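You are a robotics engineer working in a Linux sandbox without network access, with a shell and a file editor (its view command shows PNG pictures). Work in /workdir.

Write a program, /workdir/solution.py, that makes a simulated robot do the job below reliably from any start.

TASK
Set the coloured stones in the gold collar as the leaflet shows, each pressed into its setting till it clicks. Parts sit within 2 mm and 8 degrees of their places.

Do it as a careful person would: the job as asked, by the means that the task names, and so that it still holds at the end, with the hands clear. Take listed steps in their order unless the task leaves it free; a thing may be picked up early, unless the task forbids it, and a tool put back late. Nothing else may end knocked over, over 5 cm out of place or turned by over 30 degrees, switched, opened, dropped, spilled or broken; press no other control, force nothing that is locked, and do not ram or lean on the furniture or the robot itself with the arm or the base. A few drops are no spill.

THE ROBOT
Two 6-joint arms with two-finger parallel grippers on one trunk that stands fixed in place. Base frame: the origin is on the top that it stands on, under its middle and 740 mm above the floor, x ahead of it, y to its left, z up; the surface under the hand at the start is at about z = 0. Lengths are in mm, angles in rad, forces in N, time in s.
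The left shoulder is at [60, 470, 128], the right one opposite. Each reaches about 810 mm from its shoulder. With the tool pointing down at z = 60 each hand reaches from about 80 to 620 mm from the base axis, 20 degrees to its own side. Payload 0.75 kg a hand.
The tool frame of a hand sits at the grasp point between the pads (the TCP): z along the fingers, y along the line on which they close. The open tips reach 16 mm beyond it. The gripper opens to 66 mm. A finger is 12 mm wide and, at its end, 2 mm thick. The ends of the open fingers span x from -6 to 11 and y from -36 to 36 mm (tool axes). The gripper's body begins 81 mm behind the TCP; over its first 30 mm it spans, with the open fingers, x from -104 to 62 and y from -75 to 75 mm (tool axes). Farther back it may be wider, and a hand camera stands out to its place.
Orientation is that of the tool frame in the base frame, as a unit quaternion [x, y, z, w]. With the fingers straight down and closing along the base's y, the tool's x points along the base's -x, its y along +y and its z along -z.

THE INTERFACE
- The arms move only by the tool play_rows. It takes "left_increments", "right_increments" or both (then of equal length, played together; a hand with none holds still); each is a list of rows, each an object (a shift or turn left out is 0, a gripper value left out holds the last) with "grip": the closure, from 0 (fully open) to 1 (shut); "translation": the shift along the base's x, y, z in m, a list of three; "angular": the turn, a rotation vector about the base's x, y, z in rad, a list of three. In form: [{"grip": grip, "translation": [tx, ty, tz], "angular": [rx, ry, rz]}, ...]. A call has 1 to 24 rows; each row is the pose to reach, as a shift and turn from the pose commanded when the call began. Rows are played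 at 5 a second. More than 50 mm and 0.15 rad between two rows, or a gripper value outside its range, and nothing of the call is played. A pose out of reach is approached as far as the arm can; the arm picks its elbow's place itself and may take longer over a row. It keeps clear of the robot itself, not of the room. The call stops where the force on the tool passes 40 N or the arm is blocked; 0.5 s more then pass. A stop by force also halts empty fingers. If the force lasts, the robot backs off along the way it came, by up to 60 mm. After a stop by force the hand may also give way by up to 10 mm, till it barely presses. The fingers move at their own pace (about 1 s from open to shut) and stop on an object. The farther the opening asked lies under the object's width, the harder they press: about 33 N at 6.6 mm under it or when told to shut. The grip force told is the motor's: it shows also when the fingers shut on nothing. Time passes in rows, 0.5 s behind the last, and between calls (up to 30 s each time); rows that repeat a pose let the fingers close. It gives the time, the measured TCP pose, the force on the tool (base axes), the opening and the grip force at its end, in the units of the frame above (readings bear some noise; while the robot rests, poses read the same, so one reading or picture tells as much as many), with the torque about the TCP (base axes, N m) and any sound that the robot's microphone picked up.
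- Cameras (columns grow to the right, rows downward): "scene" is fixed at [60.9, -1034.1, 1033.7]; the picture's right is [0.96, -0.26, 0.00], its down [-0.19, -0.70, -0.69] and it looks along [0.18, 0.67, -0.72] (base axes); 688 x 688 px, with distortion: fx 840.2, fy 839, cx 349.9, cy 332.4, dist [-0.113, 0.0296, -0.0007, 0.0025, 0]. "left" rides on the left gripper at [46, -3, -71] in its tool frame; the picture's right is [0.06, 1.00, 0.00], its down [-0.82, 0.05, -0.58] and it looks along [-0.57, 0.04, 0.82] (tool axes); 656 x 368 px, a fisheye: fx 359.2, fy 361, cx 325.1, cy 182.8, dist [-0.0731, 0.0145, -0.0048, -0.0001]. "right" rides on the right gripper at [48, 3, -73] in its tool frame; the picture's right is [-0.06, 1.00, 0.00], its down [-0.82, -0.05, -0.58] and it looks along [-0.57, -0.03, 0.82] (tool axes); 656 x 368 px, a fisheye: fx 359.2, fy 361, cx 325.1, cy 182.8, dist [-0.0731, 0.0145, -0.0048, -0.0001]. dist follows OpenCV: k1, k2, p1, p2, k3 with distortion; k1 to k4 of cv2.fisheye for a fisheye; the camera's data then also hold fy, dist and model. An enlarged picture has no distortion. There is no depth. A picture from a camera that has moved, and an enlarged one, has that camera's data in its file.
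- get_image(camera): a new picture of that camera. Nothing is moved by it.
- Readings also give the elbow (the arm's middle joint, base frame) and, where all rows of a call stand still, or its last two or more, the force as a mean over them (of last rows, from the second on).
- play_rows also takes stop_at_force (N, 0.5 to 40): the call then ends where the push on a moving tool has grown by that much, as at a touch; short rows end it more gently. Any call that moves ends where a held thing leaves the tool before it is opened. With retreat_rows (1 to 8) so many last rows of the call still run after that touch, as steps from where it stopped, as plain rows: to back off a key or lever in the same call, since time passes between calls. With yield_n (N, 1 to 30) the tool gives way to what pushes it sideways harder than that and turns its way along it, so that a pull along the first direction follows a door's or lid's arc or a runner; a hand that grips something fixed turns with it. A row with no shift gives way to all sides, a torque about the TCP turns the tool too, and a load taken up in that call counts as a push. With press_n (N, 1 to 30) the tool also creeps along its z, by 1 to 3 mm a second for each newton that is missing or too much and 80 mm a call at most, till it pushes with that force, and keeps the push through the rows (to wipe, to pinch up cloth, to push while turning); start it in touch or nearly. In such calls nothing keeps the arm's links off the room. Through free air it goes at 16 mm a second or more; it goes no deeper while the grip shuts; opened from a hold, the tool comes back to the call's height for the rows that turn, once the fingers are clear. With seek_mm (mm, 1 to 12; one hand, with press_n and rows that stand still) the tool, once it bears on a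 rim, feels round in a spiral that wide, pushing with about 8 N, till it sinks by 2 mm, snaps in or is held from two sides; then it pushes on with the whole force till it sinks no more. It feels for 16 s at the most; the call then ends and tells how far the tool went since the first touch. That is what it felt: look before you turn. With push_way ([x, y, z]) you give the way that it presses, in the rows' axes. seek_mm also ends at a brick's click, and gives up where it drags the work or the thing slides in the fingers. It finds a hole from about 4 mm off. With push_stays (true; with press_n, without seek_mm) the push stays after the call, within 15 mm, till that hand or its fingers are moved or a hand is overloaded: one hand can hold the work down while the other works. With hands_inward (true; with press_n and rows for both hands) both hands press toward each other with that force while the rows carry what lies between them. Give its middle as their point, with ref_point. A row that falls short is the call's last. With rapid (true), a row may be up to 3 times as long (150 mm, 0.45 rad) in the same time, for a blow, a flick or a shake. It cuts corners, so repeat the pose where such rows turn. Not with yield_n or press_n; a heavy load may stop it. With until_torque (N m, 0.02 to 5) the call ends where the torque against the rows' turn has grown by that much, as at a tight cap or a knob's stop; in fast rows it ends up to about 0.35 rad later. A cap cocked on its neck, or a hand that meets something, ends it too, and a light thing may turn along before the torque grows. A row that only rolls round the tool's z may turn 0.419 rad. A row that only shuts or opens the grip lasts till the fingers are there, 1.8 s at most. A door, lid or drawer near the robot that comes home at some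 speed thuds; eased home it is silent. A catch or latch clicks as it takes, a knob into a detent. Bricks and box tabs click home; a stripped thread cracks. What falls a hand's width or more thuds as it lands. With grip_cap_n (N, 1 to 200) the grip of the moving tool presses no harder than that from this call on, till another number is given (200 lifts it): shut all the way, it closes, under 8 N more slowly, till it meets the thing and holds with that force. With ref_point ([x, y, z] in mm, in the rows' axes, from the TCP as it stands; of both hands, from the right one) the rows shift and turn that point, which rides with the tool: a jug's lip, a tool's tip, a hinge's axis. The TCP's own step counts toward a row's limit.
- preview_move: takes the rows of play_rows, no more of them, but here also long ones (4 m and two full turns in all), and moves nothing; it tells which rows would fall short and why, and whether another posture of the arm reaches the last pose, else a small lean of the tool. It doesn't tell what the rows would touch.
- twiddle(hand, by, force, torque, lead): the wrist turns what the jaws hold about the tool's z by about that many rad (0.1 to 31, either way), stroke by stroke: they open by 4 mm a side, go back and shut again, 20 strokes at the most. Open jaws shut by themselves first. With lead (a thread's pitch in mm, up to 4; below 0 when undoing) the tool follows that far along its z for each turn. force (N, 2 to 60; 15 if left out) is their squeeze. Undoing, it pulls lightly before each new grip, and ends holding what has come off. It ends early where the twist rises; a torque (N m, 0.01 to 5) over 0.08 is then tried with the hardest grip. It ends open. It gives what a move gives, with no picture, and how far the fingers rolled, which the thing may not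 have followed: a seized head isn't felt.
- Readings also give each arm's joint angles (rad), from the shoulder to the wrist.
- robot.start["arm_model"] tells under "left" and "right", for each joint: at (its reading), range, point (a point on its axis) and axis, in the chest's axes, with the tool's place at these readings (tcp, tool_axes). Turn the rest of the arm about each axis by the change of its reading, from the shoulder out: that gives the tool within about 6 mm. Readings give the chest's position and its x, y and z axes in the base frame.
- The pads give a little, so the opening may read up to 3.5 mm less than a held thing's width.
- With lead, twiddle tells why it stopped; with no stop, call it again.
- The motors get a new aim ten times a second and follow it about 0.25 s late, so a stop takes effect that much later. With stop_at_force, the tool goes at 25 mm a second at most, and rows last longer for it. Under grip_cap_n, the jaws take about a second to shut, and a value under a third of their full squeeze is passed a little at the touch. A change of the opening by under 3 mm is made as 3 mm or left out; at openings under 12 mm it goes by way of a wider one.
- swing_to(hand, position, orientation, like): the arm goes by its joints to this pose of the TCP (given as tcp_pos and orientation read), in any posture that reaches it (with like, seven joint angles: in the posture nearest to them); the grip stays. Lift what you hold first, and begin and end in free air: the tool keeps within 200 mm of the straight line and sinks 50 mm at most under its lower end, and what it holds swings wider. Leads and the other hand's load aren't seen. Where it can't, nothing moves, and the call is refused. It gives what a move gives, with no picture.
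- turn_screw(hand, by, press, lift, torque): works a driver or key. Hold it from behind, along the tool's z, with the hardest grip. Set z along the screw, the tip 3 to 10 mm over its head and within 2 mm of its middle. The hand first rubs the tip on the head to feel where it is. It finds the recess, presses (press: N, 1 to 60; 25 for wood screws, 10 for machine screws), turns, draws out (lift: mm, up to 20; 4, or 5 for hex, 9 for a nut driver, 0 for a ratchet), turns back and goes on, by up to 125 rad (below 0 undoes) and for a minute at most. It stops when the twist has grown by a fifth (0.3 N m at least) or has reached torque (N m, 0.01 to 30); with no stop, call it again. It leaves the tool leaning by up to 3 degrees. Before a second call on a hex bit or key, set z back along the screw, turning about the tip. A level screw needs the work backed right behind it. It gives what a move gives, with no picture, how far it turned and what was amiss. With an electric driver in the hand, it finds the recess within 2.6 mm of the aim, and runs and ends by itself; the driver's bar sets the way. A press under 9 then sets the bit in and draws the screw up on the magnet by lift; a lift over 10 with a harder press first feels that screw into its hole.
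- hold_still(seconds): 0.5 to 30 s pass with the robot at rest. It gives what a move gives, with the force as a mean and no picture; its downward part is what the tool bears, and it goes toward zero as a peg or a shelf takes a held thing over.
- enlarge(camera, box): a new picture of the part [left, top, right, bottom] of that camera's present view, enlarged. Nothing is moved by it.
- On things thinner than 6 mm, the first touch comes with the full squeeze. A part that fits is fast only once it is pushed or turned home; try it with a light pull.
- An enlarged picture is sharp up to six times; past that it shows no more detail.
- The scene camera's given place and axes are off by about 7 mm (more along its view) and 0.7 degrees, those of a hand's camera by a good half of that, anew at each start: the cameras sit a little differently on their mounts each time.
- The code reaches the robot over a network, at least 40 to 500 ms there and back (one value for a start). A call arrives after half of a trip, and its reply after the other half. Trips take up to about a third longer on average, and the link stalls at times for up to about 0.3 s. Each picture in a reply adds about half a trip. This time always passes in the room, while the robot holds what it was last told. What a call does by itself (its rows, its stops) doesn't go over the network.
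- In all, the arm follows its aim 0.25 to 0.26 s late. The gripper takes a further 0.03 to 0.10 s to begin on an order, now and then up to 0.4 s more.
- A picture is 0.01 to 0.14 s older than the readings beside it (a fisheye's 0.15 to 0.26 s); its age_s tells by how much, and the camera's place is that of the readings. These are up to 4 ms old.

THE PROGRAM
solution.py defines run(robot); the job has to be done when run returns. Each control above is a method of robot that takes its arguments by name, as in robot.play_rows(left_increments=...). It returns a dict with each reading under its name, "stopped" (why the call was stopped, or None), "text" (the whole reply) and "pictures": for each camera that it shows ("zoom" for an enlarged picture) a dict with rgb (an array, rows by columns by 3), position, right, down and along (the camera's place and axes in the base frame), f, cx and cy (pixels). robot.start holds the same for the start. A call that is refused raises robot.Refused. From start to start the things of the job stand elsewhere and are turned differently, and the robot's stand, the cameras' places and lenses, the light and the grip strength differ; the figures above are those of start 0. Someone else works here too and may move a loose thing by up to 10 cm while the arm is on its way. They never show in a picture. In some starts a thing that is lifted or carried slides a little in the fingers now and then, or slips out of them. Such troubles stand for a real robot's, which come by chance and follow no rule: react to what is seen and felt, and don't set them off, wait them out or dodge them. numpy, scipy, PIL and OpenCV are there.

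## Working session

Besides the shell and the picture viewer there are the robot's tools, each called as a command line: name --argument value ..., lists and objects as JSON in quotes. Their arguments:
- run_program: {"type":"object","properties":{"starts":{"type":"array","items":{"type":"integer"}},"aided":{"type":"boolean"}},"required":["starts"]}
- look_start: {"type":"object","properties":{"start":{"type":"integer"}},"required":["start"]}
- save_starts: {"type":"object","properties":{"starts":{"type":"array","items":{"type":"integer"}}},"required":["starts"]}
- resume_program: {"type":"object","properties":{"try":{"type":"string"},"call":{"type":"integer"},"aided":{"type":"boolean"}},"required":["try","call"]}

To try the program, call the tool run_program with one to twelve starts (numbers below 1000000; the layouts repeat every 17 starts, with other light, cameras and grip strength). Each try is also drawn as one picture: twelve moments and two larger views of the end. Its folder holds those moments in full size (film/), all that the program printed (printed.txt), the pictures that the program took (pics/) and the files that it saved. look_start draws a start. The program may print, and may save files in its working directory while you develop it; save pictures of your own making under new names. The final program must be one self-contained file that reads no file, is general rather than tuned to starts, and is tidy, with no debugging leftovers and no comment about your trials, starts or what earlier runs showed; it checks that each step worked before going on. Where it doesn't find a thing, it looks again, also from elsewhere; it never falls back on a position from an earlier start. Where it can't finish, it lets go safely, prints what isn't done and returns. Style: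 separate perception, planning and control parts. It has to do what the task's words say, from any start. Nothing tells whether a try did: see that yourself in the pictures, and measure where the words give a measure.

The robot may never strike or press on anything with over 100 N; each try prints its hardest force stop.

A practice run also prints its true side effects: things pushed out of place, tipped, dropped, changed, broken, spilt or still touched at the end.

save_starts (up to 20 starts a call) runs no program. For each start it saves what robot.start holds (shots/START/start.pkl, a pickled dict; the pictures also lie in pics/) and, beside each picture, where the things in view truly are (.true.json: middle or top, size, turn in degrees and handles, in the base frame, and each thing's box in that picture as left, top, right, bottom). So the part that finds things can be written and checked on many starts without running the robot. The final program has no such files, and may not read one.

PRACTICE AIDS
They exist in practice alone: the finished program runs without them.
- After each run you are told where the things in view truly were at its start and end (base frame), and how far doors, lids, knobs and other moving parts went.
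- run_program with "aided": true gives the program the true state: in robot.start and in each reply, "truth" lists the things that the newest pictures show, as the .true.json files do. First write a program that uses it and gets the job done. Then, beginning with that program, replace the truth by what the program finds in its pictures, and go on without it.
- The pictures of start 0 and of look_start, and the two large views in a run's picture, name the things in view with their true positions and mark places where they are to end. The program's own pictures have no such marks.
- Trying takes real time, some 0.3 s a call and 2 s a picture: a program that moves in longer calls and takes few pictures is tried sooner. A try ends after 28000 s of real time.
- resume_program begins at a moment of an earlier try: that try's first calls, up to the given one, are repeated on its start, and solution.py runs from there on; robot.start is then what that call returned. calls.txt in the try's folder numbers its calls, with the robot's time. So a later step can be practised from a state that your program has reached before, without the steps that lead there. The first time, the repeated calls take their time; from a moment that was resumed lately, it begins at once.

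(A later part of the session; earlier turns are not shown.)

```bash
cd /workdir && ls && wc -l src/*.py dev.py && cat src/0_head.py src/a_geometry.py src/b_things.py
```

```text
bak
build.sh
camlib.py
dev.py
edit.py
ex1.py
ex10.py
ex2.py
ex3.py
ex4.py
ex5.py
ex6.py
ex7.py
ex8.py
ex9.py
exj.py
exlib.py
kin.py
mont.py
off.py
pics
runs
sheet.py
shots
solution.py
src
start0
tmp
   11 src/0_head.py
   95 src/a_geometry.py
  131 src/b_things.py
  404 src/c_perception.py
   95 src/d_planning.py
  131 src/e_arm.py
  165 src/f_motion.py
  321 src/g_job.py
   80 dev.py
 1433 total
"""Set the coloured stones in the gold collar, in the leaflet's order."""

from copy import copy
from dataclasses import dataclass
from functools import cached_property

import cv2
import numpy as np
from scipy.ndimage import map_coordinates
from scipy.optimize import least_squares
from scipy.spatial.transform import Rotation
# ---------------------------------------------------------------------------
# Geometry (mm, rad; poses are 4 x 4 matrices)
# ---------------------------------------------------------------------------

DOWN = np.diag([-1.0, 1.0, -1.0])


def rotation(vector):
    return cv2.Rodrigues(np.asarray(vector, float).reshape(3))[0]


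def rotation_vector(matrix):
    return Rotation.from_matrix(matrix).as_rotvec()


def orthonormal(matrix):
    u, _, vt = np.linalg.svd(np.asarray(matrix, float))
    return u @ vt


def pose(position=(0, 0, 0), axes=None):
    result = np.eye(4)
    result[:3, 3] = position
    if axes is not None:
        result[:3, :3] = axes
    return result


def level_pose(position, yaw):
    return pose(position, rotation([0, 0, yaw]))


def down_pose(position, yaw, lean=0.0):
    """Fingers down. At yaw 0 the hand's camera looks along the base's x; lean points them that way."""
    return pose(position, rotation([0, 0, yaw]) @ DOWN @ rotation([0, -lean, 0]))


def step_pose(step):
    return pose(step[:3], rotation(step[3:]))


def raised(frame, height):
    return pose([0, 0, height]) @ frame


def backed(frame, height):
    """The frame drawn back along its z till it is that much higher."""
    return frame @ pose([0, 0, height / frame[2, 2]])


def inverse(frame):
    return pose(-frame[:3, :3].T @ frame[:3, 3], frame[:3, :3].T)


def transform(frame, points):
    return np.asarray(points, float) @ frame[:3, :3].T + frame[:3, 3]


def difference(goal, frame):
    """Shift and turn, in base axes, that take frame to goal."""
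    return np.r_[goal[:3, 3] - frame[:3, 3], rotation_vector(goal[:3, :3] @ frame[:3, :3].T)]


def shifted(frame, step):
    return pose(frame[:3, 3] + step[:3], rotation(step[3:]) @ frame[:3, :3])


def yaw_of(frame):
    return np.arctan2(-frame[0, 1], frame[1, 1])


def tilt_of(frame):
    return np.arccos(np.clip(frame[2, 2], -1, 1))


def wrap(angle, period=2 * np.pi):
    return (angle + period / 2) % period - period / 2


def unit(vectors):
    return vectors / (np.linalg.norm(vectors, axis=-1, keepdims=True) + 1e-12)


def heading(angle):
    return np.array([np.cos(angle), np.sin(angle)])


def distance(a, b):
    """Distance between two points, seen from above."""
    return float(np.hypot(a[0] - b[0], a[1] - b[1]))


def around(place, radius):
    """Six points on a ball round a place."""
    return np.asarray(place) + radius * np.vstack([np.eye(3), -np.eye(3)])
# ---------------------------------------------------------------------------
# The things of the job
# ---------------------------------------------------------------------------

STONE_HEIGHT = 12.0
STONE_WALL = 6.5
BEZEL_HEIGHT = 4.0
NECK_RADIUS = 60.0
TRAY_FLOOR = 4.0
BOARD_TOP = 18.0
COLLAR_TOP = 21.0
BOARD_CORNERS = np.array([[-140.0, -125.0], [68.0, 125.0]])
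BIB_MIDDLE = np.array([-85.0, 0.0, 0.0])


@dataclass(frozen=True)
class Shape:
    """A superellipse, long along its x; symmetry is the turn that maps it onto itself."""
    name: str
    half_length: float
    half_width: float
    power: float
    symmetry: float

    def outline(self, count, grow=0.0):
        angle = (np.arange(count) + 0.5) * 2 * np.pi / count
        c, s = np.cos(angle), np.sin(angle)
        radius = (np.abs(c / (self.half_length + grow)) ** self.power
                  + np.abs(s / (self.half_width + grow)) ** self.power) ** (-1 / self.power)
        return np.c_[radius * c, radius * s]

    @cached_property
    def body(self):
        """Points on a stone of this shape: a straight wall under a dome, foot at z = 0."""
        dome = np.radians([0, 12, 25, 40, 55, 70, 85])
        rings = [(1.0, 0.0)] + [(np.cos(a), STONE_WALL + (STONE_HEIGHT - STONE_WALL) * np.sin(a))
                                for a in dome]
        return np.vstack([np.c_[scale * self.outline(72), np.full(72, z)] for scale, z in rings])


ROUND = Shape("round", 8.2, 8.2, 2.0, 0.0)
SQUARE = Shape("square", 8.05, 8.05, 4.6, np.pi / 2)
OVAL = Shape("oval", 12.75, 9.2, 2.0, np.pi)

# The leaflet's steps: colour, shape, distance from the neck's middle, angles from the bib's middle.
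LEAFLET = (
    ("white", ROUND, 75.0, (-66, 66)),
    ("green", SQUARE, 75.0, (-44, 44)),
    ("yellow", ROUND, 75.0, (-22, 22)),
    ("red", SQUARE, 75.0, (0,)),
    ("blue", OVAL, 104.0, (-55, 55)),
    ("teal", OVAL, 104.0, (-33, 33)),
    ("red", OVAL, 104.0, (-11, 11)),
)


def collar_point(radius, angle):
    """The collar's frame: origin in the neck's middle at plate height, the bib toward -x."""
    return np.stack([-radius * np.cos(angle), radius * np.sin(angle), 0 * angle], axis=-1)


def collar_radius(angle):
    """Distance of the plate's outer edge from the neck's middle."""
    degrees = np.abs(np.degrees(angle))
    scallops = 122 - 2 * np.cos(2 * np.pi * degrees / 22)
    taper = np.interp(degrees, [60, 66, 69, 72, 75, 78, 81, 90],
                      [121.7, 114.5, 109.46, 103.27, 96.7, 90.14, 83.94, 68])
    return np.where(degrees < 60, scallops, taper)


def floor_height(collar, place):
    """Height of what lies under a place: the collar's plate, its board or a tray."""
    local = transform(inverse(collar), [place[0], place[1], COLLAR_TOP])[:2]
    angle = np.arctan2(local[1], -local[0])
    if abs(angle) < np.pi / 2 and NECK_RADIUS < np.hypot(*local) < collar_radius(angle):
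        return COLLAR_TOP
    on_board = ((BOARD_CORNERS[0] < local) & (local < BOARD_CORNERS[1])).all()
    return BOARD_TOP if on_board else TRAY_FLOOR


@dataclass(eq=False)
class Stone:
    colour: str
    shape: Shape
    frame: np.ndarray
    misfit: float = 0.0

    @property
    def place(self):
        return transform(self.frame, [0, 0, STONE_HEIGHT / 2])

    @property
    def kind(self):
        return self.colour, self.shape

    def frame_like(self, other):
        """Of the frames that describe this stone equally well, the one turned most like other."""
        between = inverse(self.frame) @ other
        turn = np.arctan2(between[1, 0] - between[0, 1], between[0, 0] + between[1, 1])
        if self.shape.symmetry:
            turn -= wrap(turn, self.shape.symmetry)
        return self.frame @ level_pose((0, 0, 0), turn)

    def width(self, grip=np.eye(4)):
        """Its extent along the line on which the fingers close."""
        return np.ptp(transform(inverse(grip) @ self.frame, self.shape.body)[:, 1])

    def __str__(self):
        return f"{self.colour} {self.shape.name} stone"


@dataclass(eq=False)
class Setting:
    colour: str
    shape: Shape
    radius: float
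    angle: float
    filled: bool = False
    clicked: bool = False

    @property
    def kind(self):
        return self.colour, self.shape

    @property
    def local(self):
        """The seated stone's frame in the collar's frame."""
        return level_pose(collar_point(self.radius, np.float64(self.angle)), -self.angle)

    def __str__(self):
        return f"{self.colour} {self.shape.name} stone at {np.degrees(self.angle):+.0f} degrees"
```

```bash
cd /workdir && cat src/c_perception.py
```

```text
# ---------------------------------------------------------------------------
# Perception
# ---------------------------------------------------------------------------

class View:
    """A picture with its lens. given is the camera's pose as the robot tells it."""

    def __init__(self, picture):
        self.rgb = np.asarray(picture["rgb"])[..., :3].astype(np.float32)
        axes = np.array([picture["right"], picture["down"], picture["along"]]).T
        self.given = pose(picture["position"], orthonormal(axes))
        self.camera = self.given
        self.focal = np.array([picture["f"], picture.get("fy", picture["f"])], float)
        self.centre = np.array([picture["cx"], picture["cy"]], float) - 0.5
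        self.size = np.array(self.rgb.shape[1::-1])
        self.model = picture.get("model")
        self.dist = np.asarray(picture.get("dist", []), float)

    def project(self, points):
        """Pixels of points that are given in the camera's frame."""
        flat = points[..., :2] / np.maximum(points[..., 2:], 1e-3)
        if self.model == "fisheye":
            radius = np.linalg.norm(flat, axis=-1, keepdims=True) + 1e-12
            angle = np.arctan(radius)
            bend = 1 + sum(k * angle ** (2 * i + 2) for i, k in enumerate(self.dist[:4]))
            flat = flat * angle * bend / radius
        elif self.dist.any():
            k1, k2, p1, p2, k3 = self.dist
            x, y = flat[..., 0], flat[..., 1]
            r2 = np.minimum(x * x + y * y, 1.5)
            bend = 1 + k1 * r2 + k2 * r2 ** 2 + k3 * r2 ** 3
            flat = np.stack([x * bend + 2 * p1 * x * y + p2 * (r2 + 2 * x * x),
                             y * bend + p1 * (r2 + 2 * y * y) + 2 * p2 * x * y], axis=-1)
        return flat * self.focal + self.centre

    def pixels(self, points):
        """Pixels of points that are given in the base frame."""
        return self.project(transform(inverse(self.camera), points))

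    def on_plane(self, pixel, height):
        """The point at this height that a pixel of an undistorted picture shows."""
        ray = self.camera[:3, :3] @ np.r_[(pixel - self.centre) / self.focal, 1]
        return self.camera[:3, 3] + ray * (height - self.camera[2, 3]) / min(ray[2], -1e-3)

    def shows(self, pixels, margin=3):
        return ((pixels > margin) & (pixels < self.size - 1 - margin)).all(axis=-1)

    def box_around(self, points):
        """A square part of the picture that holds these points, as far as it can."""
        pixels = self.pixels(points)
        low, high = pixels.min(axis=0), pixels.max(axis=0)
        side = int(np.clip((high - low).max(), self.size[0] / 6, self.size.min()))
        corner = np.clip((low + high - side) / 2, 0, self.size - side).astype(int)
        return [int(value) for value in (*corner, *(corner + side))]

    def from_above(self, middle, half_size, height, step):
        """The plane at this height as a map (rows along x, columns along y), and its points."""
        span = np.arange(-half_size, half_size + step / 2, step)
        x, y = np.meshgrid(middle[0] + span, middle[1] + span, indexing="ij")
        points = np.stack([x, y, np.full_like(x, height)], axis=-1)
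        pixels = np.clip(self.pixels(points), -10, 5000).astype(np.float32)
        return cv2.remap(self.rgb, pixels[..., 0], pixels[..., 1], cv2.INTER_LINEAR), points


def smooth(image, sigma=0.8):
    return cv2.GaussianBlur(np.ascontiguousarray(image, np.float32), (0, 0), sigma)


def sample(image, pixels):
    return map_coordinates(image, [pixels[..., 1], pixels[..., 0]], order=1, mode="nearest")


def image_normals(view, to_camera, points, tangents, outward):
    """Unit normals, in the picture, of edges with these tangents."""
    pixels = view.project(transform(to_camera, points))
    along = unit(view.project(transform(to_camera, points + 0.1 * tangents)) - pixels)
    normals = np.c_[-along[:, 1], along[:, 0]]
    beside = view.project(transform(to_camera, points + 0.1 * outward)) - pixels
    return normals * np.sign((beside * normals).sum(axis=1, keepdims=True))


def falling_edges(image, pixels, normals, width, least):
    """Where the image falls most steeply along each normal, and whether that is a clear edge."""
    offsets = np.arange(-width - 1, width + 1.01, 0.5)
    profiles = sample(image, pixels[:, None] + normals[:, None] * offsets[None, :, None])
    slope = -2 * np.gradient(profiles, axis=1)
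    peak = np.clip(slope.argmax(axis=1), 1, len(offsets) - 2)
    before, at, after = (slope[np.arange(len(peak)), peak + i] for i in (-1, 0, 1))
    offset = offsets[peak] + 0.25 * (before - after) / np.minimum(before - 2 * at + after, -1e-6)
    clear = (at > least) & (np.abs(offset) < width)
    return pixels + normals * np.where(clear, offset, 0)[:, None], clear


@dataclass
class Fit:
    frame: np.ndarray
    matched: int
    share: float
    covariance: np.ndarray


def fit_frame(view, start, spread, measure, widths, expected=None, pivot=(0, 0, 0)):
    """Fit a thing's frame to its edges in a picture.

    measure(to_camera, width) gives points on the thing's edges, their normals in the picture, the
    pixels at which the edges were found and which of them are clear. spread tells how far the
    frame may lie from expected: shifts of the pivot and turns about it, in base axes.
    """
    frame = start
    expected = start if expected is None else expected
    to_view = inverse(view.camera)
    at_pivot = pose(pivot)
    prior = np.diag(np.asarray(spread, float) ** -2.0)
    for width in widths:
        points, normals, found, clear = measure(to_view @ frame, width)
        total = len(points)
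        points, normals, found = points[clear], normals[clear], found[clear]
        scale = max(width / 5, 0.5)
        for _ in range(5):
            placed = transform(frame, points)
            seen = transform(to_view, placed)
            error = ((view.project(seen) - found) * normals).sum(axis=1)
            gain = normals * view.focal / seen[:, 2:]
            by_shift = np.c_[gain, -(gain * seen[:, :2]).sum(axis=1) / seen[:, 2]] @ to_view[:3, :3]
            jacobian = np.c_[by_shift, np.cross(placed - transform(frame, pivot), by_shift)]
            weight = 1 / (1 + (error / scale) ** 2) ** 2 / (2 * scale) ** 2
            information = jacobian.T @ (jacobian * weight[:, None]) + prior
            pull = prior @ difference(expected @ at_pivot, frame @ at_pivot)
            step = np.linalg.solve(information, pull - jacobian.T @ (weight * error))
            frame = shifted(frame @ at_pivot, step) @ inverse(at_pivot)
    matched = int((np.abs(error) < max(1.0, widths[-1] / 2.5)).sum())
    return Fit(frame, matched, matched / max(total, 1), np.linalg.inv(information))


# --- Fingers (the grip frame has the tool's axes and lies midway between the fingers' ends) ---

TIP_IN_TOOL = np.array([9.0, 0.0, 16.0])


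def finger_corners(opening, side, length):
    """Corners of a finger's outline as its hand's camera sees it, from the back round the end."""
    near = np.array([5.05, side * (opening + 0.25) / 2, 0])
    outer, far = near + [0, side * 1.45, 0], near - [10.1, 0, 0]
    return np.array([outer + length * np.array([0.203, side * 0.416, -1]), outer, near, far,
                     far + length * np.array([-0.173, 0, -1])])


def finger_mask(view, grip, opening):
    """The pixels that the fingers cover, with a margin."""
    mask = np.zeros(view.rgb.shape[:2], np.uint8)
    to_camera = inverse(view.camera) @ grip
    for side in (-1, 1):
        corners = finger_corners(opening, side, 60)
        closing = [corners[-1] + [0, side * 150, 0], corners[0] + [0, side * 150, 0]]
        outline = view.project(transform(to_camera, np.vstack([corners, closing])))
        cv2.fillPoly(mask, [np.clip(outline, -20000, 20000).astype(np.int32)], 1)
    size = 2 * int(0.008 * view.focal[0]) + 3
    return cv2.dilate(mask, np.ones((size, size), np.uint8))


def fit_fingers(view, grip, opening):
    """Find the grip frame near grip by the dark fingers' outlines."""
    points, tangents = [], []
    for side in (-1, 1):
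        corners = finger_corners(opening, side, 22)
        for a, b, count in zip(corners, corners[1:], (24, 2, 16, 24)):
            points.append(a + (b - a) * np.linspace(0, 1, count + 2)[1:-1, None])
            tangents.append(np.tile(side * unit(b - a), (count, 1)))
    points, tangents = np.vstack(points), np.vstack(tangents)
    darkness = -np.log(smooth(view.rgb.max(axis=2)) + 30)

    def outline(to_camera):
        pixels = view.project(transform(to_camera, points))
        along = unit(view.project(transform(to_camera, points + 0.1 * tangents)) - pixels)
        return pixels, np.c_[-along[:, 1], along[:, 0]]

    def measure(to_camera, width):
        pixels, normals = outline(to_camera)
        found, clear = falling_edges(darkness, pixels, normals, width, 0.04)
        return points, normals, found, clear & view.shows(pixels)

    pixels, normals = outline(inverse(view.camera) @ grip)
    reach = np.arange(-0.14, 0.14, 0.005) * view.focal[0]
    shifts = np.stack(np.meshgrid(reach, reach), axis=-1).reshape(-1, 1, 2)
    contrast = (sample(darkness, pixels + shifts - 8 * normals)
                - sample(darkness, pixels + shifts + 8 * normals))
    shift = shifts[np.clip(contrast, -0.3, 0.3).mean(axis=1).argmax(), 0]
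    depth = (inverse(view.camera) @ grip)[2, 3]
    start = pose(view.camera[:3, :3] @ np.r_[shift * depth / view.focal, 0]) @ grip
    return fit_frame(view, start, [6, 6, 6, 0.003, 0.003, 0.007], measure, (20, 12, 6, 3, 3), grip)


# --- Collar ---

def goldness(rgb):
    red, green, blue = np.moveaxis(rgb, -1, 0)
    return np.clip(7 * ((np.minimum(red, 1.35 * green) - blue) / (rgb.sum(axis=-1) + 40) - 0.08), 0, 1)


def find_collar(view, middle, reach, yaws, glare=0.0):
    """The collar's rough frame, by matching its shape on a map of the view, and the match (0 to 1).

    glare is how much washed-out pixels count as gold.
    """
    step, half = 2.0, 140.0
    top, points = view.from_above(middle, reach + half, COLLAR_TOP, step)
    gold = np.maximum(goldness(top), glare * np.clip((top[..., 0] - 185) / 40, 0, 1)).astype(np.float32)
    span = np.arange(-half, half + 1, step)
    x, y = np.meshgrid(span, span, indexing="ij")
    radius = np.hypot(x, y)
    best = (-1.0, None)
    for yaw in yaws:
        angle = wrap(np.arctan2(y, -x) + yaw)
        edge = collar_radius(angle)
        plate = (np.abs(angle) < 1.45) & (radius > NECK_RADIUS) & (radius < edge)
        around = (np.abs(angle) < 1.45) & (radius > NECK_RADIUS - 25) & (radius < edge + 14) & ~plate
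        template = (plate / plate.sum() - around / around.sum()).astype(np.float32)
        _, score, _, (column, row) = cv2.minMaxLoc(cv2.matchTemplate(gold, template, cv2.TM_CCORR))
        if score > best[0]:
            best = (score, level_pose(points[row + len(span) // 2, column + len(span) // 2], yaw))
    return best[1], best[0]


def plate_edges():
    """Points, tangents and outward directions along the plate's outer and inner edge."""
    half = np.r_[np.arange(0.3, 59, 0.6), np.arange(67, 80, 0.5)]
    outer, inner = np.radians(np.r_[-half, half]), np.radians(np.arange(-80, 80.1, 1.2))
    rim, neck = collar_point(collar_radius(outer), outer), collar_point(NECK_RADIUS, inner)
    ahead = np.vstack([collar_point(collar_radius(outer + 1e-3), outer + 1e-3),
                       collar_point(NECK_RADIUS, inner + 1e-3)])
    points = np.vstack([rim, neck])
    return points, unit(ahead - points), unit(np.vstack([rim, -neck]))


def bezel_edges(settings):
    """Points, tangents and inward directions along the top of the bezels' chamfers."""
    parts = [(np.zeros((0, 3)),) * 3]
    for setting in settings:
        ring = setting.shape.outline(36, 0.9)
        points = transform(setting.local, np.c_[ring, np.full(len(ring), BEZEL_HEIGHT)])
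        parts.append((points, unit(np.roll(points, 1, axis=0) - np.roll(points, -1, axis=0)),
                      unit(points.mean(axis=0) - points)))
    return [np.vstack(part) for part in zip(*parts)]


def cover_stones(mask, view, frames_and_shapes):
    """Add to a mask the pixels that these stones cover, with a margin."""
    for frame, shape in frames_and_shapes:
        grown = (shape.body - [0, 0, 6]) * 1.2 + [0, 0, 6]
        pixels = np.clip(view.pixels(transform(frame, grown)), -20000, 20000)
        cv2.fillConvexPoly(mask, cv2.convexHull(pixels.astype(np.int32)), 1)


def fit_collar(view, start, spread, widths, hidden, empty_settings, pivot, expected=None):
    """Fit the collar's frame to the plate's outline and, once close, to the empty bezels."""
    plate = smooth(2 * view.rgb[..., 0] - view.rgb[..., 2], 0.7)
    shade = smooth(np.log(view.rgb[..., 1] + 10), 0.6)
    outline, bezels = plate_edges(), bezel_edges(empty_settings)

    def measure(to_camera, width):
        groups = [(outline, plate, 7.0, 0.45)] + [(bezels, shade, 0.04, 0.0)] * (width <= 4)
        parts = []
        for (points, tangents, outward), image, least, bloom in groups:
            normals = image_normals(view, to_camera, points, tangents, outward)
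            pixels = view.project(transform(to_camera, points))
            usable = view.shows(pixels) & (sample(hidden, pixels) == 0)
            pixels, normals = pixels[usable], normals[usable]
            found, clear = falling_edges(image, pixels, normals, width, least)
            clear &= sample(hidden, found) == 0
            parts.append((points[usable], normals, found - bloom * normals, clear))
        return [np.concatenate(part) for part in zip(*parts)]

    return fit_frame(view, start, spread, measure, widths, expected, pivot)


# --- Stones ---

HUES = {"red": (0, 16), "yellow": (49, 13), "green": (112, 32), "teal": (178, 20), "blue": (226, 22)}
TINTS = {"red": (1, -0.6, -0.4), "yellow": (0.5, 0.5, -1), "green": (-0.4, 1, -0.6),
         "teal": (-1, 0.5, 0.5), "blue": (-0.7, -0.3, 1), "white": (0.1, 0.1, 0.8)}


def colour_masks(rgb):
    """Each colour with the pixels that have it; white comes at several levels of brightness."""
    hue, saturation, value = np.moveaxis(cv2.cvtColor(smooth(rgb) / 255, cv2.COLOR_RGB2HSV), -1, 0)
    masks = [(colour, (np.abs(wrap(hue - middle, 360)) < spread) & (saturation > 0.45) & (value > 0.12))
             for colour, (middle, spread) in HUES.items()]
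    return masks + [("white", (saturation < 0.25) & (value > level)) for level in np.geomspace(0.13, 0.92, 14)]


def stone_blobs(mask):
    """Middles of the stone-sized, rounded patches on a map with 1 mm to the pixel."""
    def disc(size):
        return cv2.getStructuringElement(cv2.MORPH_ELLIPSE, (size, size))

    mask = cv2.morphologyEx(mask.astype(np.uint8), cv2.MORPH_CLOSE, disc(3))
    for contour in cv2.findContours(mask, cv2.RETR_CCOMP, cv2.CHAIN_APPROX_SIMPLE)[0]:
        if cv2.contourArea(contour) < 150:
            cv2.drawContours(mask, [contour], -1, 1, -1)
    mask = cv2.morphologyEx(mask, cv2.MORPH_OPEN, disc(5))
    for contour in cv2.findContours(mask, cv2.RETR_LIST, cv2.CHAIN_APPROX_SIMPLE)[0]:
        hull = cv2.moments(cv2.convexHull(contour))
        area, radius = cv2.contourArea(contour), cv2.minEnclosingCircle(contour)[1]
        if 100 < hull["m00"] < 750 and area > 0.8 * hull["m00"] and area > 1.3 * radius ** 2:
            column, row = hull["m10"] / hull["m00"], hull["m01"] / hull["m00"]
            if mask[round(row), round(column)]:
                yield np.array([row, column])


def silhouette(view, to_camera, shape, count=64):
    """Evenly spaced points on a stone's outline in a picture, their pixels and outward normals."""
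    pixels = view.project(transform(to_camera, shape.body))
    hull = cv2.convexHull(pixels.astype(np.float32), returnPoints=False)[:, 0]
    hull = np.r_[hull, hull[0]]
    length = np.r_[0, np.cumsum(np.linalg.norm(np.diff(pixels[hull], axis=0), axis=1))]
    stations = np.arange(count) * length[-1] / count
    points = np.stack([np.interp(stations, length, axis) for axis in shape.body[hull].T], axis=1)
    pixels = view.project(transform(to_camera, points))
    along = unit(np.roll(pixels, 1, axis=0) - np.roll(pixels, -1, axis=0))
    normals = np.c_[-along[:, 1], along[:, 0]]
    return points, pixels, normals * np.sign(((pixels - pixels.mean(axis=0)) * normals).sum())


def tint_image(view, colour):
    return smooth(view.rgb @ np.array(TINTS[colour], np.float32), max(0.8, view.focal[0] / 1500))


def fit_stone(view, tint, shape, start, spread, search, hidden, expected=None):
    """Fit a stone's frame to its outline, which is sought up to search mm from that of start.

    The wall may be far darker than the dome, so the outermost edge is sought in a flattened image.
    """
    per_mm = view.focal[0] / (inverse(view.camera) @ start)[2, 3]
    widths = [max(mm * per_mm, 4.0) for mm in (search, search / 2, search / 4, 0.35, 0.3)]
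    _, pixels, normals = silhouette(view, inverse(view.camera) @ start, shape)
    level = np.median(sample(tint, (pixels + pixels.mean(axis=0)) / 2))
    ground = np.median(sample(tint, pixels + 3.5 * per_mm * normals))
    contrast = max(level - ground, 25)
    flattened = np.minimum(tint, ground + 0.15 * contrast)

    def measure(to_camera, width):
        points, pixels, normals = silhouette(view, to_camera, shape)
        usable = view.shows(pixels) & (sample(hidden, pixels) == 0)
        points, pixels, normals = points[usable], pixels[usable], normals[usable]
        outermost, clear = falling_edges(flattened, pixels + normals, normals, width, 0.012 * contrast)
        found, sharp = falling_edges(tint, outermost - normals, normals, 2.5, 0.012 * contrast)
        return points, normals, np.where(sharp[:, None], found, outermost), clear

    return fit_frame(view, start, spread, measure, widths, expected, (0, 0, STONE_HEIGHT / 2))


def stone_patches(view, collar, middle, half_size):
    """Colour and place of each patch near middle that could be a stone."""
    top, points = view.from_above(middle, half_size, floor_height(collar, middle) + STONE_HEIGHT / 2, 1.0)
    eye, unseen, patches = view.camera[:3, 3], ~view.shows(view.pixels(points), 1), []
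    for colour, mask in colour_masks(top):
        for blob in stone_blobs(mask | unseen):
            ray = points[0, 0] + [*blob, 0] - eye
            for floor in (COLLAR_TOP, BOARD_TOP, TRAY_FLOOR):
                place = eye + ray * (floor + STONE_HEIGHT / 2 - eye[2]) / ray[2]
                if floor_height(collar, place) >= floor:
                    break
            if all(name != colour or distance(place, other) > 2.5 for name, other in patches):
                patches.append((colour, place))
    return patches


def spotted(view, frame, shape, hidden):
    """Whether there are dark spots on the dome, as on a painted look-alike."""
    rings = np.vstack([scale * shape.outline(48) for scale in np.linspace(0.15, 0.65, 7)])
    pixels = view.pixels(transform(frame, np.c_[rings, np.full(len(rings), STONE_HEIGHT - 1)]))
    values = sample(view.rgb.max(axis=2), pixels[sample(hidden, pixels) == 0])
    return not len(values) or np.mean(values < 0.6 * np.median(values)) > 0.05


def recognise(view, colour, place, hidden):
    """The upright stone of this colour that shows at place, or None if there is none."""
    tint, ray = tint_image(view, colour), place - view.camera[:3, 3]
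    doubt = 0.04 * np.linalg.norm(ray)
    spread = [doubt, doubt, doubt, 0.004, 0.004, 0.4]
    fits = []
    for above, search in ((0, 2.5), (-2, 1.2), (0.5, 1.2), (3, 1.2)):
        foot = place + ray * above / ray[2] - [0, 0, STONE_HEIGHT / 2 + above]
        fits += [(fit_stone(view, tint, shape, level_pose(foot, yaw), spread, search, hidden), shape)
                 for name, shape, _, _ in LEAFLET if name == colour
                 for yaw in np.arange(0, shape.symmetry + 0.01, 0.53)]
        fit, shape = max(fits, key=lambda pair: pair[0].matched)
        if fit.share > 0.9:
            break
    if fit.share < 0.65 or fit.matched < 32 or spotted(view, fit.frame, shape, hidden):
        return None
    return Stone(colour, shape, fit.frame, 1 - fit.share)


def obstacles_around(view, stone, hidden):
    """Points near a stone where something stands out from the floor."""
    own = hidden.copy()
    cover_stones(own, view, [(stone.frame, stone.shape)])
    top, points = view.from_above(stone.place, 30, stone.place[2], 1.0)
    pixels = view.pixels(points)
    usable = view.shows(pixels) & (sample(own, pixels) == 0)
    floor = np.median(top[usable], axis=0)
    stands_out = (top > 1.5 * floor + 12).any(axis=2) & usable
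    return points[cv2.morphologyEx(stands_out.astype(np.uint8), cv2.MORPH_OPEN, np.ones((2, 2))) > 0]
```

```bash
cd /workdir && cat src/d_planning.py src/e_arm.py src/f_motion.py
```

```text
# ---------------------------------------------------------------------------
# Planning
# ---------------------------------------------------------------------------

GRIP_HEIGHT = 4.0
CARRY_HEIGHT = COLLAR_TOP + STONE_HEIGHT + 9
PASSING_LEAN = 0.2
HAND_CORNERS = np.array([[-113.0, -75.0], [80.0, 75.0]])
HAND_HEIGHT = 97.0
MAST_RADIUS = 45.0


@dataclass
class Grasp:
    grip: np.ndarray
    hold: np.ndarray
    opening: float


def crowding(collar, grip):
    """How far the hand's body would reach toward the robot's mast or the leaflet behind the board."""
    body = grip @ pose([0, 0, -HAND_HEIGHT])
    mast = transform(inverse(body), [0, 0, body[2, 3]])[:2]
    gap = np.linalg.norm(mast - np.clip(mast, *HAND_CORNERS))
    corners = [[x, y, 0] for x in HAND_CORNERS[:, 0] for y in HAND_CORNERS[:, 1]]
    behind = (transform(inverse(collar) @ body, corners) @ [1, 0, -0.2]).max() - BOARD_CORNERS[1, 0]
    return max(MAST_RADIUS + 25 - gap, 0) + max(behind - 50, 0)


def cheapest(arm, collar, options):
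    """Of (cost, grip frame) options the reachable frame with the least cost and crowding, or None."""
    ranked = sorted(options, key=lambda option: option[0] + crowding(collar, option[1]))
    return next((grip for _, grip in ranked if arm.reaches(grip)), None)


def plan_parking(arm):
    return down_pose([arm.shoulder[0] + 240, arm.shoulder[1], 190], 0.0)


def plan_view(arm, collar, target, height, yaw):
    """A grip frame this far above target from which the camera sees it, best along yaw."""
    options = []
    for turn in np.radians(np.arange(-180, 180, 20)):
        for slant in np.radians([32, 40, 47, 53]):
            for aside in np.radians([0, -22, 22]):
                way = yaw + turn + aside
                camera = target[:2] - (height + 89) * np.tan(slant) * heading(way)
                grip = down_pose([*(camera + 40 * heading(yaw + turn)), target[2] + height], yaw + turn)
                if distance(grip[:3, 3], arm.shoulder) < arm.REACH:
                    options.append((30 * abs(turn) + 30 * slant + 15 * abs(aside), grip))
    return cheapest(arm, collar, options)


def plan_grasp(arm, collar, stone, obstacles, best_yaw, lean):
    """A grasp that is clear of obstacles; by the stone's narrow sides where the arm can."""
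    def room(grip):
        local = transform(inverse(level_pose(stone.place, yaw_of(grip))), obstacles)
        return np.abs(local[np.abs(local[:, 0]) < 8, 1]).min(initial=40) - stone.width(grip) / 2

    first, step = (yaw_of(stone.frame), np.pi / 2) if stone.shape.symmetry else (best_yaw, np.pi / 12)
    options = []
    for yaw in first + np.arange(0, 6.28, step):
        grip = down_pose(stone.place, yaw, lean) @ pose([0, 0, STONE_HEIGHT / 2 - GRIP_HEIGHT])
        wide = stone.width(grip) - 2 * stone.shape.half_width
        options.append((6 * max(11 - room(grip), 0) + 4 * abs(wrap(yaw - best_yaw)) + 6 * wide, grip))
    grip = cheapest(arm, collar, options)
    if grip is None:
        raise Setback(f"the {stone} is out of the {arm.side} arm's reach")
    hold = inverse(grip) @ stone.frame_like(grip @ pose(axes=DOWN))
    return Grasp(grip, hold, stone.width(grip) + np.clip(2 * (room(grip) - 4), 6, 11))


def plan_rest(arm, collar, stones):
    """A frame for the held stone on the board's free corner, which both arms reach."""
    side = -np.sign(collar[1, 3])
    spots = [transform(collar, [x, side * y, BOARD_TOP - COLLAR_TOP])
             for x, y in ((-112, 102), (-124, 76), (-86, 110))]
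    options = []
    for rank, spot in enumerate(spots):
        gap = min([distance(stone.place, spot) for stone in stones], default=100)
        for turn in np.radians(np.arange(-180, 180, 20)):
            grip = level_pose(spot, yaw_of(arm.grip @ arm.load.frame) + turn) @ inverse(arm.load.frame)
            stretch = distance(backed(grip, 180)[:3, 3], arm.shoulder) - (arm.REACH - 50)
            options.append((20 * rank + 10 * max(32 - gap, 0) + 4 * abs(turn) + max(stretch, 0), grip))
    grip = cheapest(arm, collar, options)
    if grip is None:
        raise Setback(f"the {arm.side} arm reaches no free place on the board")
    return grip @ arm.load.frame


def search_places(collar):
    """Where to look for stones: beside the board, then all over the bench."""
    beside = [(-40, -260), (-40, 260)]
    elsewhere = [(x, y) for y in (-240, 240, -70, 70, -390, 390) for x in (-140, 50)]
    return [transform(collar, [x, y, TRAY_FLOOR - COLLAR_TOP]) for x, y in beside + elsewhere]
# ---------------------------------------------------------------------------
# Control
# ---------------------------------------------------------------------------

class Setback(Exception):
    """A step did not work out."""


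class Kinematics:
    """An arm's chain of joints, from the robot's model of it."""

    def __init__(self, start, side):
        model = start["arm_model"][side]
        self.used = [i for i, axis in enumerate(model["axis"]) if np.linalg.norm(axis) > 0.5]
        chest = pose(start["chest position"], orthonormal(np.array(start["chest axes"]).T))
        self.home = np.array(model["at"], float)[self.used]
        self.limits = np.array(model["range"], float)[self.used]
        self.points = transform(chest, np.array(model["point"])[self.used])
        self.axes = unit(np.array(model["axis"], float)[self.used]) @ chest[:3, :3].T
        self.tool = chest @ pose(model["tcp"], orthonormal(np.array(model["tool_axes"]).T))

    def forward(self, joints, offset=np.eye(4)):
        """The frame that lies at offset from the tool, and its Jacobian."""
        moved, axes, points = np.eye(4), [], []
        for axis, point, turn in zip(self.axes, self.points, joints - self.home):
            axes.append(moved[:3, :3] @ axis)
            points.append(transform(moved, point))
            turned = rotation(axis * turn)
            moved = moved @ pose(point - turned @ point, turned)
        frame = moved @ self.tool @ offset
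        axes = np.array(axes)
        return frame, np.vstack([np.cross(axes, frame[:3, 3] - points).T, axes.T])


def solve_joints(forward, goal, joints):
    """Joint angles near joints for which forward gives goal, and the distance that remains."""
    weight = np.r_[1, 1, 1, 200, 200, 200]
    for _ in range(60):
        frame, jacobian = forward(joints)
        error, jacobian = weight * difference(goal, frame), weight[:, None] * jacobian
        if np.abs(error).max() < 0.005:
            break
        step = np.linalg.solve(jacobian.T @ jacobian + 4 * np.eye(6), jacobian.T @ error)
        joints = joints + step * min(1, 0.3 / np.abs(step).max())
    return joints, float(np.linalg.norm(error))


class Calibration:
    """How an arm's true grip frame and camera follow from its joint readings.

    The errors are: the joints' zeros (6), the arm's place (3), the camera's turn (3) and shift
    (3) on the hand, and the sag of shoulder and elbow per 100 mm of lever (2).
    """

    SPREAD = np.r_[0.02, 0.02, 0.02, 0.04, 0.04, 0.05, [12] * 3, [0.008] * 3, [5] * 3, 0.002, 0.002]

    def __init__(self, kinematics, given_camera):
        self.kinematics = kinematics
        self.mount = inverse(kinematics.tool) @ given_camera
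        self.grip_in_camera = inverse(self.mount) @ pose(TIP_IN_TOOL)
        self.errors = np.zeros(len(self.SPREAD))
        self.sightings = []

    def joints_of(self, given_camera, near):
        return solve_joints(lambda q: self.kinematics.forward(q, self.mount), given_camera, near)[0]

    def forward(self, joints, offset, errors=None):
        """The true frame that lies at offset from the camera, and its Jacobian."""
        errors = self.errors if errors is None else errors
        levers = self.kinematics.forward(joints)[1][2, 1:3]
        joints = joints + errors[:6] + np.r_[0, -levers / 100 * errors[15:], 0, 0, 0]
        mount = self.mount @ step_pose(np.r_[errors[12:15], errors[9:12]])
        frame, jacobian = self.kinematics.forward(joints, mount @ offset)
        return pose(errors[6:9]) @ frame, jacobian

    def camera(self, joints):
        return self.forward(joints, np.eye(4))[0]

    def add(self, joints, point, seen):
        """Take in that the frame at offset point from the camera truly lay at seen."""
        self.sightings.append((joints, point, seen))
        noise = np.r_[0.6, 0.6, 0.6, 0.004, 0.004, 0.004]

        def residuals(errors):
            misses = [difference(seen, self.forward(joints, point, errors)[0]) / noise
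                      for joints, point, seen in self.sightings]
            return np.concatenate(misses + [errors / self.SPREAD])

        self.errors = least_squares(residuals, self.errors, x_scale=self.SPREAD, loss="soft_l1",
                                    f_scale=3, max_nfev=12).x


class Lag:
    """How far an arm's soft joints come to rest from their aims, learnt from every move.

    Its terms are: a shift of the commanded pose (3) and, for each joint, an offset, the sag per
    100 mm of lever, the play that friction gives it, and the play's growth per 100 mm of lever.
    """

    GUESS = np.r_[np.zeros(9), 0, 5, 4, 0, 0, 0, 2, 13, 10, 5, 5.5, 2, 0, 1.6, 0, 0, 0, 0] / 1000
    SPREAD = np.r_[10, 10, 20, np.r_[[8] * 6, 0, 3, 3, 0, 0, 0, 2, 5, 4, 2, 2, 2, 0, 1, 0, 0, 0, 0] / 1000]
    DRIFT = np.r_[0.3, 0.3, 0.3, [0.001] * 6, np.zeros(18)]

    def __init__(self, kinematics, joints):
        self.kinematics = kinematics
        self.values, self.covariance = self.GUESS, np.diag(self.SPREAD ** 2)
        self.learn(joints, joints, np.zeros(6), np.ones(6, bool), 0.01)

    def terms(self, joints, directions):
        jacobian = self.kinematics.forward(joints)[1]
        levers = -jacobian[2] / 100
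        return np.hstack([np.linalg.pinv(jacobian)[:, :3], np.eye(6), np.diag(levers),
                          -np.diag(directions), -np.diag(directions * levers)])

    def aim(self, joints, directions=np.zeros(6)):
        """The aim that brings joints here when they move in these directions; 0 is amid the play."""
        return joints - self.terms(joints, directions) @ self.values

    def learn(self, aim, joints, directions, moved, noise=0.003):
        terms = self.terms(joints, directions)[moved]
        surprise = (joints - aim)[moved] - terms @ self.values
        covariance = self.covariance + np.diag(self.DRIFT ** 2)
        expected = terms @ covariance @ terms.T + noise ** 2 * np.eye(len(terms))
        gain = covariance @ terms.T @ np.linalg.inv(expected)
        most = 3 * np.sqrt(np.diag(expected))
        self.values = self.values + gain @ np.clip(surprise, -most, most)
        self.covariance = covariance - gain @ terms @ covariance

    def doubt_command(self):
        """After a call that ended early, the commanded pose is known only roughly."""
        self.covariance = self.covariance + np.diag(np.r_[[15.0 ** 2] * 3, [0.005 ** 2] * 6, np.zeros(18)])
class Arm:
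    """One arm with its camera, steered joint by joint and by where its grip frame truly is."""

    STIFFNESS = np.array([45, 330, 280, 10, 40, 10]) * 1e3
    SHAKE = (0.02, -0.016, 0.012, -0.009, 0.006, -0.004, 0.0)
    FULL_OPENING = 66.0
    REACH = 585.0

    def __init__(self, robot, side):
        self.robot, self.side = robot, side
        self.lens = View(robot.start["pictures"][side])
        self.kinematics = Kinematics(robot.start, side)
        self.calibration = Calibration(self.kinematics, self.lens.given)
        self.shoulder = self.kinematics.points[1]
        self.load, self.clicked = None, False
        self.read(robot.start)
        self.aim, self.lag = self.joints, Lag(self.kinematics, self.joints)

    def read(self, reply):
        def reading(name):
            return np.array(reply[f"{self.side}_{name}"], float)

        tool = pose(reading("tcp_pos"), Rotation.from_quat(reading("orientation")).as_matrix())
        near = reading("joint angles")[self.kinematics.used]
        self.joints = solve_joints(self.kinematics.forward, tool, near)[0]
        self.opening, self.push = float(reading("opening")), float(reading("contact_force")[2])
        self.clicked |= any(word in str(reply.get("heard")) for word in ("snap", "click"))

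    def forward(self, joints, offset=np.eye(4)):
        """The true frame that lies at offset from the grip frame, and its Jacobian."""
        return self.calibration.forward(joints, self.calibration.grip_in_camera @ offset)

    @property
    def grip(self):
        return self.forward(self.joints)[0]

    def posture(self, goal):
        """Joint angles that put the grip frame at goal, or None where it is out of reach."""
        bearing = np.arctan2(*(goal[:3, 3] - self.shoulder)[1::-1])
        base, roll = np.sign(self.kinematics.axes[[0, 5], 2]) * [bearing, wrap(yaw_of(goal) - bearing)]
        guess = np.array([base, 0.2, 1.7, 0, 1.2, roll])
        joints, miss = solve_joints(self.forward, goal, guess)
        low, high = self.kinematics.limits.T
        return joints if miss < 0.5 and (low + 0.08 < joints).all() and (joints < high - 0.08).all() else None

    def reaches(self, goal):
        """Whether the grip frame gets to goal from above without the arm meeting the robot's body."""
        above, below = self.posture(raised(goal, 40)), self.posture(raised(goal, -8))
        if above is None or below is None:
            return False
        path = [*np.linspace(self.joints, above, 6)[1:], below]
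        reply = self.robot.preview_move(**self.rows([self.lag.aim(joints) for joints in path]))
        return "fall short" not in reply["text"]

    def hidden(self, view):
        return finger_mask(view, self.grip, self.opening)

    def look(self, points=None):
        """A picture from the hand's camera: the whole view, or enlarged round these points."""
        if points is None:
            picture = self.robot.get_image(camera=self.side)["pictures"][self.side]
        else:
            self.lens.camera = self.calibration.camera(self.joints)
            box = self.lens.box_around(points)
            picture = self.robot.enlarge(camera=self.side, box=box)["pictures"]["zoom"]
        view = View(picture)
        self.joints = self.calibration.joints_of(view.given, self.joints)
        view.camera = self.calibration.camera(self.joints)
        return view

    def rows(self, aims, opening=None):
        """The joints' aims as the rows of a call."""
        origin = self.kinematics.forward(self.aim)[0]
        steps = [difference(self.kinematics.forward(aim)[0], origin) for aim in aims]
        rows = [{"translation": (step[:3] / 1000).tolist(), "angular": step[3:].tolist()} for step in steps]
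        if opening is not None:
            rows[0]["grip"] = float(np.clip(1 - opening / self.FULL_OPENING, 0, 1))
        return {f"{self.side}_increments": rows}

    def play(self, aims, opening=None):
        for first in range(0, len(aims), 24):
            chunk = aims[first:first + 24]
            try:
                reply = self.robot.play_rows(**self.rows(chunk, opening))
            except self.robot.Refused as refusal:
                raise Setback(f"the {self.side} arm's move was refused: {refusal}") from refusal
            self.read(reply)
            self.aim = chunk[-1]
            if reply["stopped"] or "out of reach" in reply["text"]:
                self.aim = self.lag.aim(self.joints)
                self.lag.doubt_command()
                raise Setback(f"the {self.side} arm was stopped: {reply['stopped'] or 'out of reach'}")

    def move(self, goal, opening=None, stride=30.0):
        """Take the grip frame to goal, its height changing evenly on the way."""
        end = self.posture(goal)
        if end is None:
            raise Setback(f"a place is out of the {self.side} arm's reach")
        start, height = self.joints, self.grip[2, 3]
        tools = [self.kinematics.forward(joints)[0] for joints in np.linspace(start, end, 9)]
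        steps = np.array([difference(*pair) for pair in zip(tools[1:], tools)])
        count = int(8 * max(np.linalg.norm(steps[:, :3], axis=1).max() / stride,
                            np.linalg.norm(steps[:, 3:], axis=1).max() / 0.115)) + 1
        path = [start]
        for share in np.arange(1, count + 1) / count:
            joints = start + share * (end - start)
            frame = self.forward(joints)[0]
            frame[2, 3] = height + share * (goal[2, 3] - height)
            path.append(solve_joints(self.forward, frame, joints)[0])
        directions = np.clip(np.diff(path, axis=0) / 0.001, -1, 1)
        aims = [self.lag.aim(*pair) for pair in zip(path[1:], directions)]
        self.play([self.lag.aim(start, directions[0]), *aims, aims[-1], self.lag.aim(end)], opening)
        moved = (np.abs(directions[-1]) == 1) & ((self.joints - start) * directions[-1] > 0.005)
        self.lag.learn(aims[-1], self.joints, directions[-1], moved)

    def set_opening(self, opening):
        self.play([self.aim] * 3, opening)

    def rise(self, height):
        """Go up till the grip frame is at least this high: straight up, as far as the arm reaches."""
        grip = self.grip
        if grip[2, 3] < height - 3:
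            inward = unit(self.shoulder[:2] - grip[:2, 3])
            goals = [pose([*(inward * pull), height - grip[2, 3]]) @ grip for pull in (0, 8, 20, 40)]
            self.move(next((goal for goal in goals if self.posture(goal) is not None), goals[0]))

    def line_up(self, offset, target, tolerance=0.4):
        """Trim the wrist till the shoulder alone would lower the frame at offset onto target.

        A fading shake leaves a joint in the middle of its play, where it then stays.
        """
        bias = np.zeros(6)
        for _ in range(12):
            frame, jacobian = self.forward(self.joints, offset)
            way = jacobian[:3, 1] / jacobian[2, 1]
            miss = target - frame[:3, 3] - way * (target[2] - frame[2, 3])
            if np.linalg.norm(miss) < tolerance:
                return
            change = np.r_[0, 0, 0, np.linalg.solve(jacobian[:2, 3:5], miss[:2]), 0]
            trimmed = np.abs(change) > 0.001
            end = self.joints + change
            aim = np.where(trimmed, self.lag.aim(end) - bias, self.aim)
            self.play([aim + trimmed * swing for swing in self.SHAKE])
            bias += 0.6 * trimmed * (self.joints - end)

    def lower(self, depth):
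        """Let the shoulder alone lower the hand by depth, or till it rests on something."""
        shoulder = np.eye(6)[1]
        per_mm = shoulder / -self.forward(self.joints)[1][2, 1]
        aim = np.where(shoulder, self.lag.aim(self.joints, shoulder), self.aim)
        self.play([aim + per_mm * depth * share for share in (0.1, 0.4, 0.7, 1, 1)])

    def press(self, most):
        """Press straight down ever harder, till a click is heard or the force is most; then ease off."""
        resting = self.aim
        per_newton = -self.forward(self.joints)[1][2] / self.STIFFNESS
        for force in np.arange(5, most + 1, 4):
            if self.clicked or self.push > most - 4:
                break
            self.play([resting + force * per_newton] * 2)
        self.play([resting])

    def holds(self):
        """Whether the shut fingers stand as far apart as their load is wide."""
        return self.load is not None and -4.5 < self.opening - self.load.width() < 1.5
```

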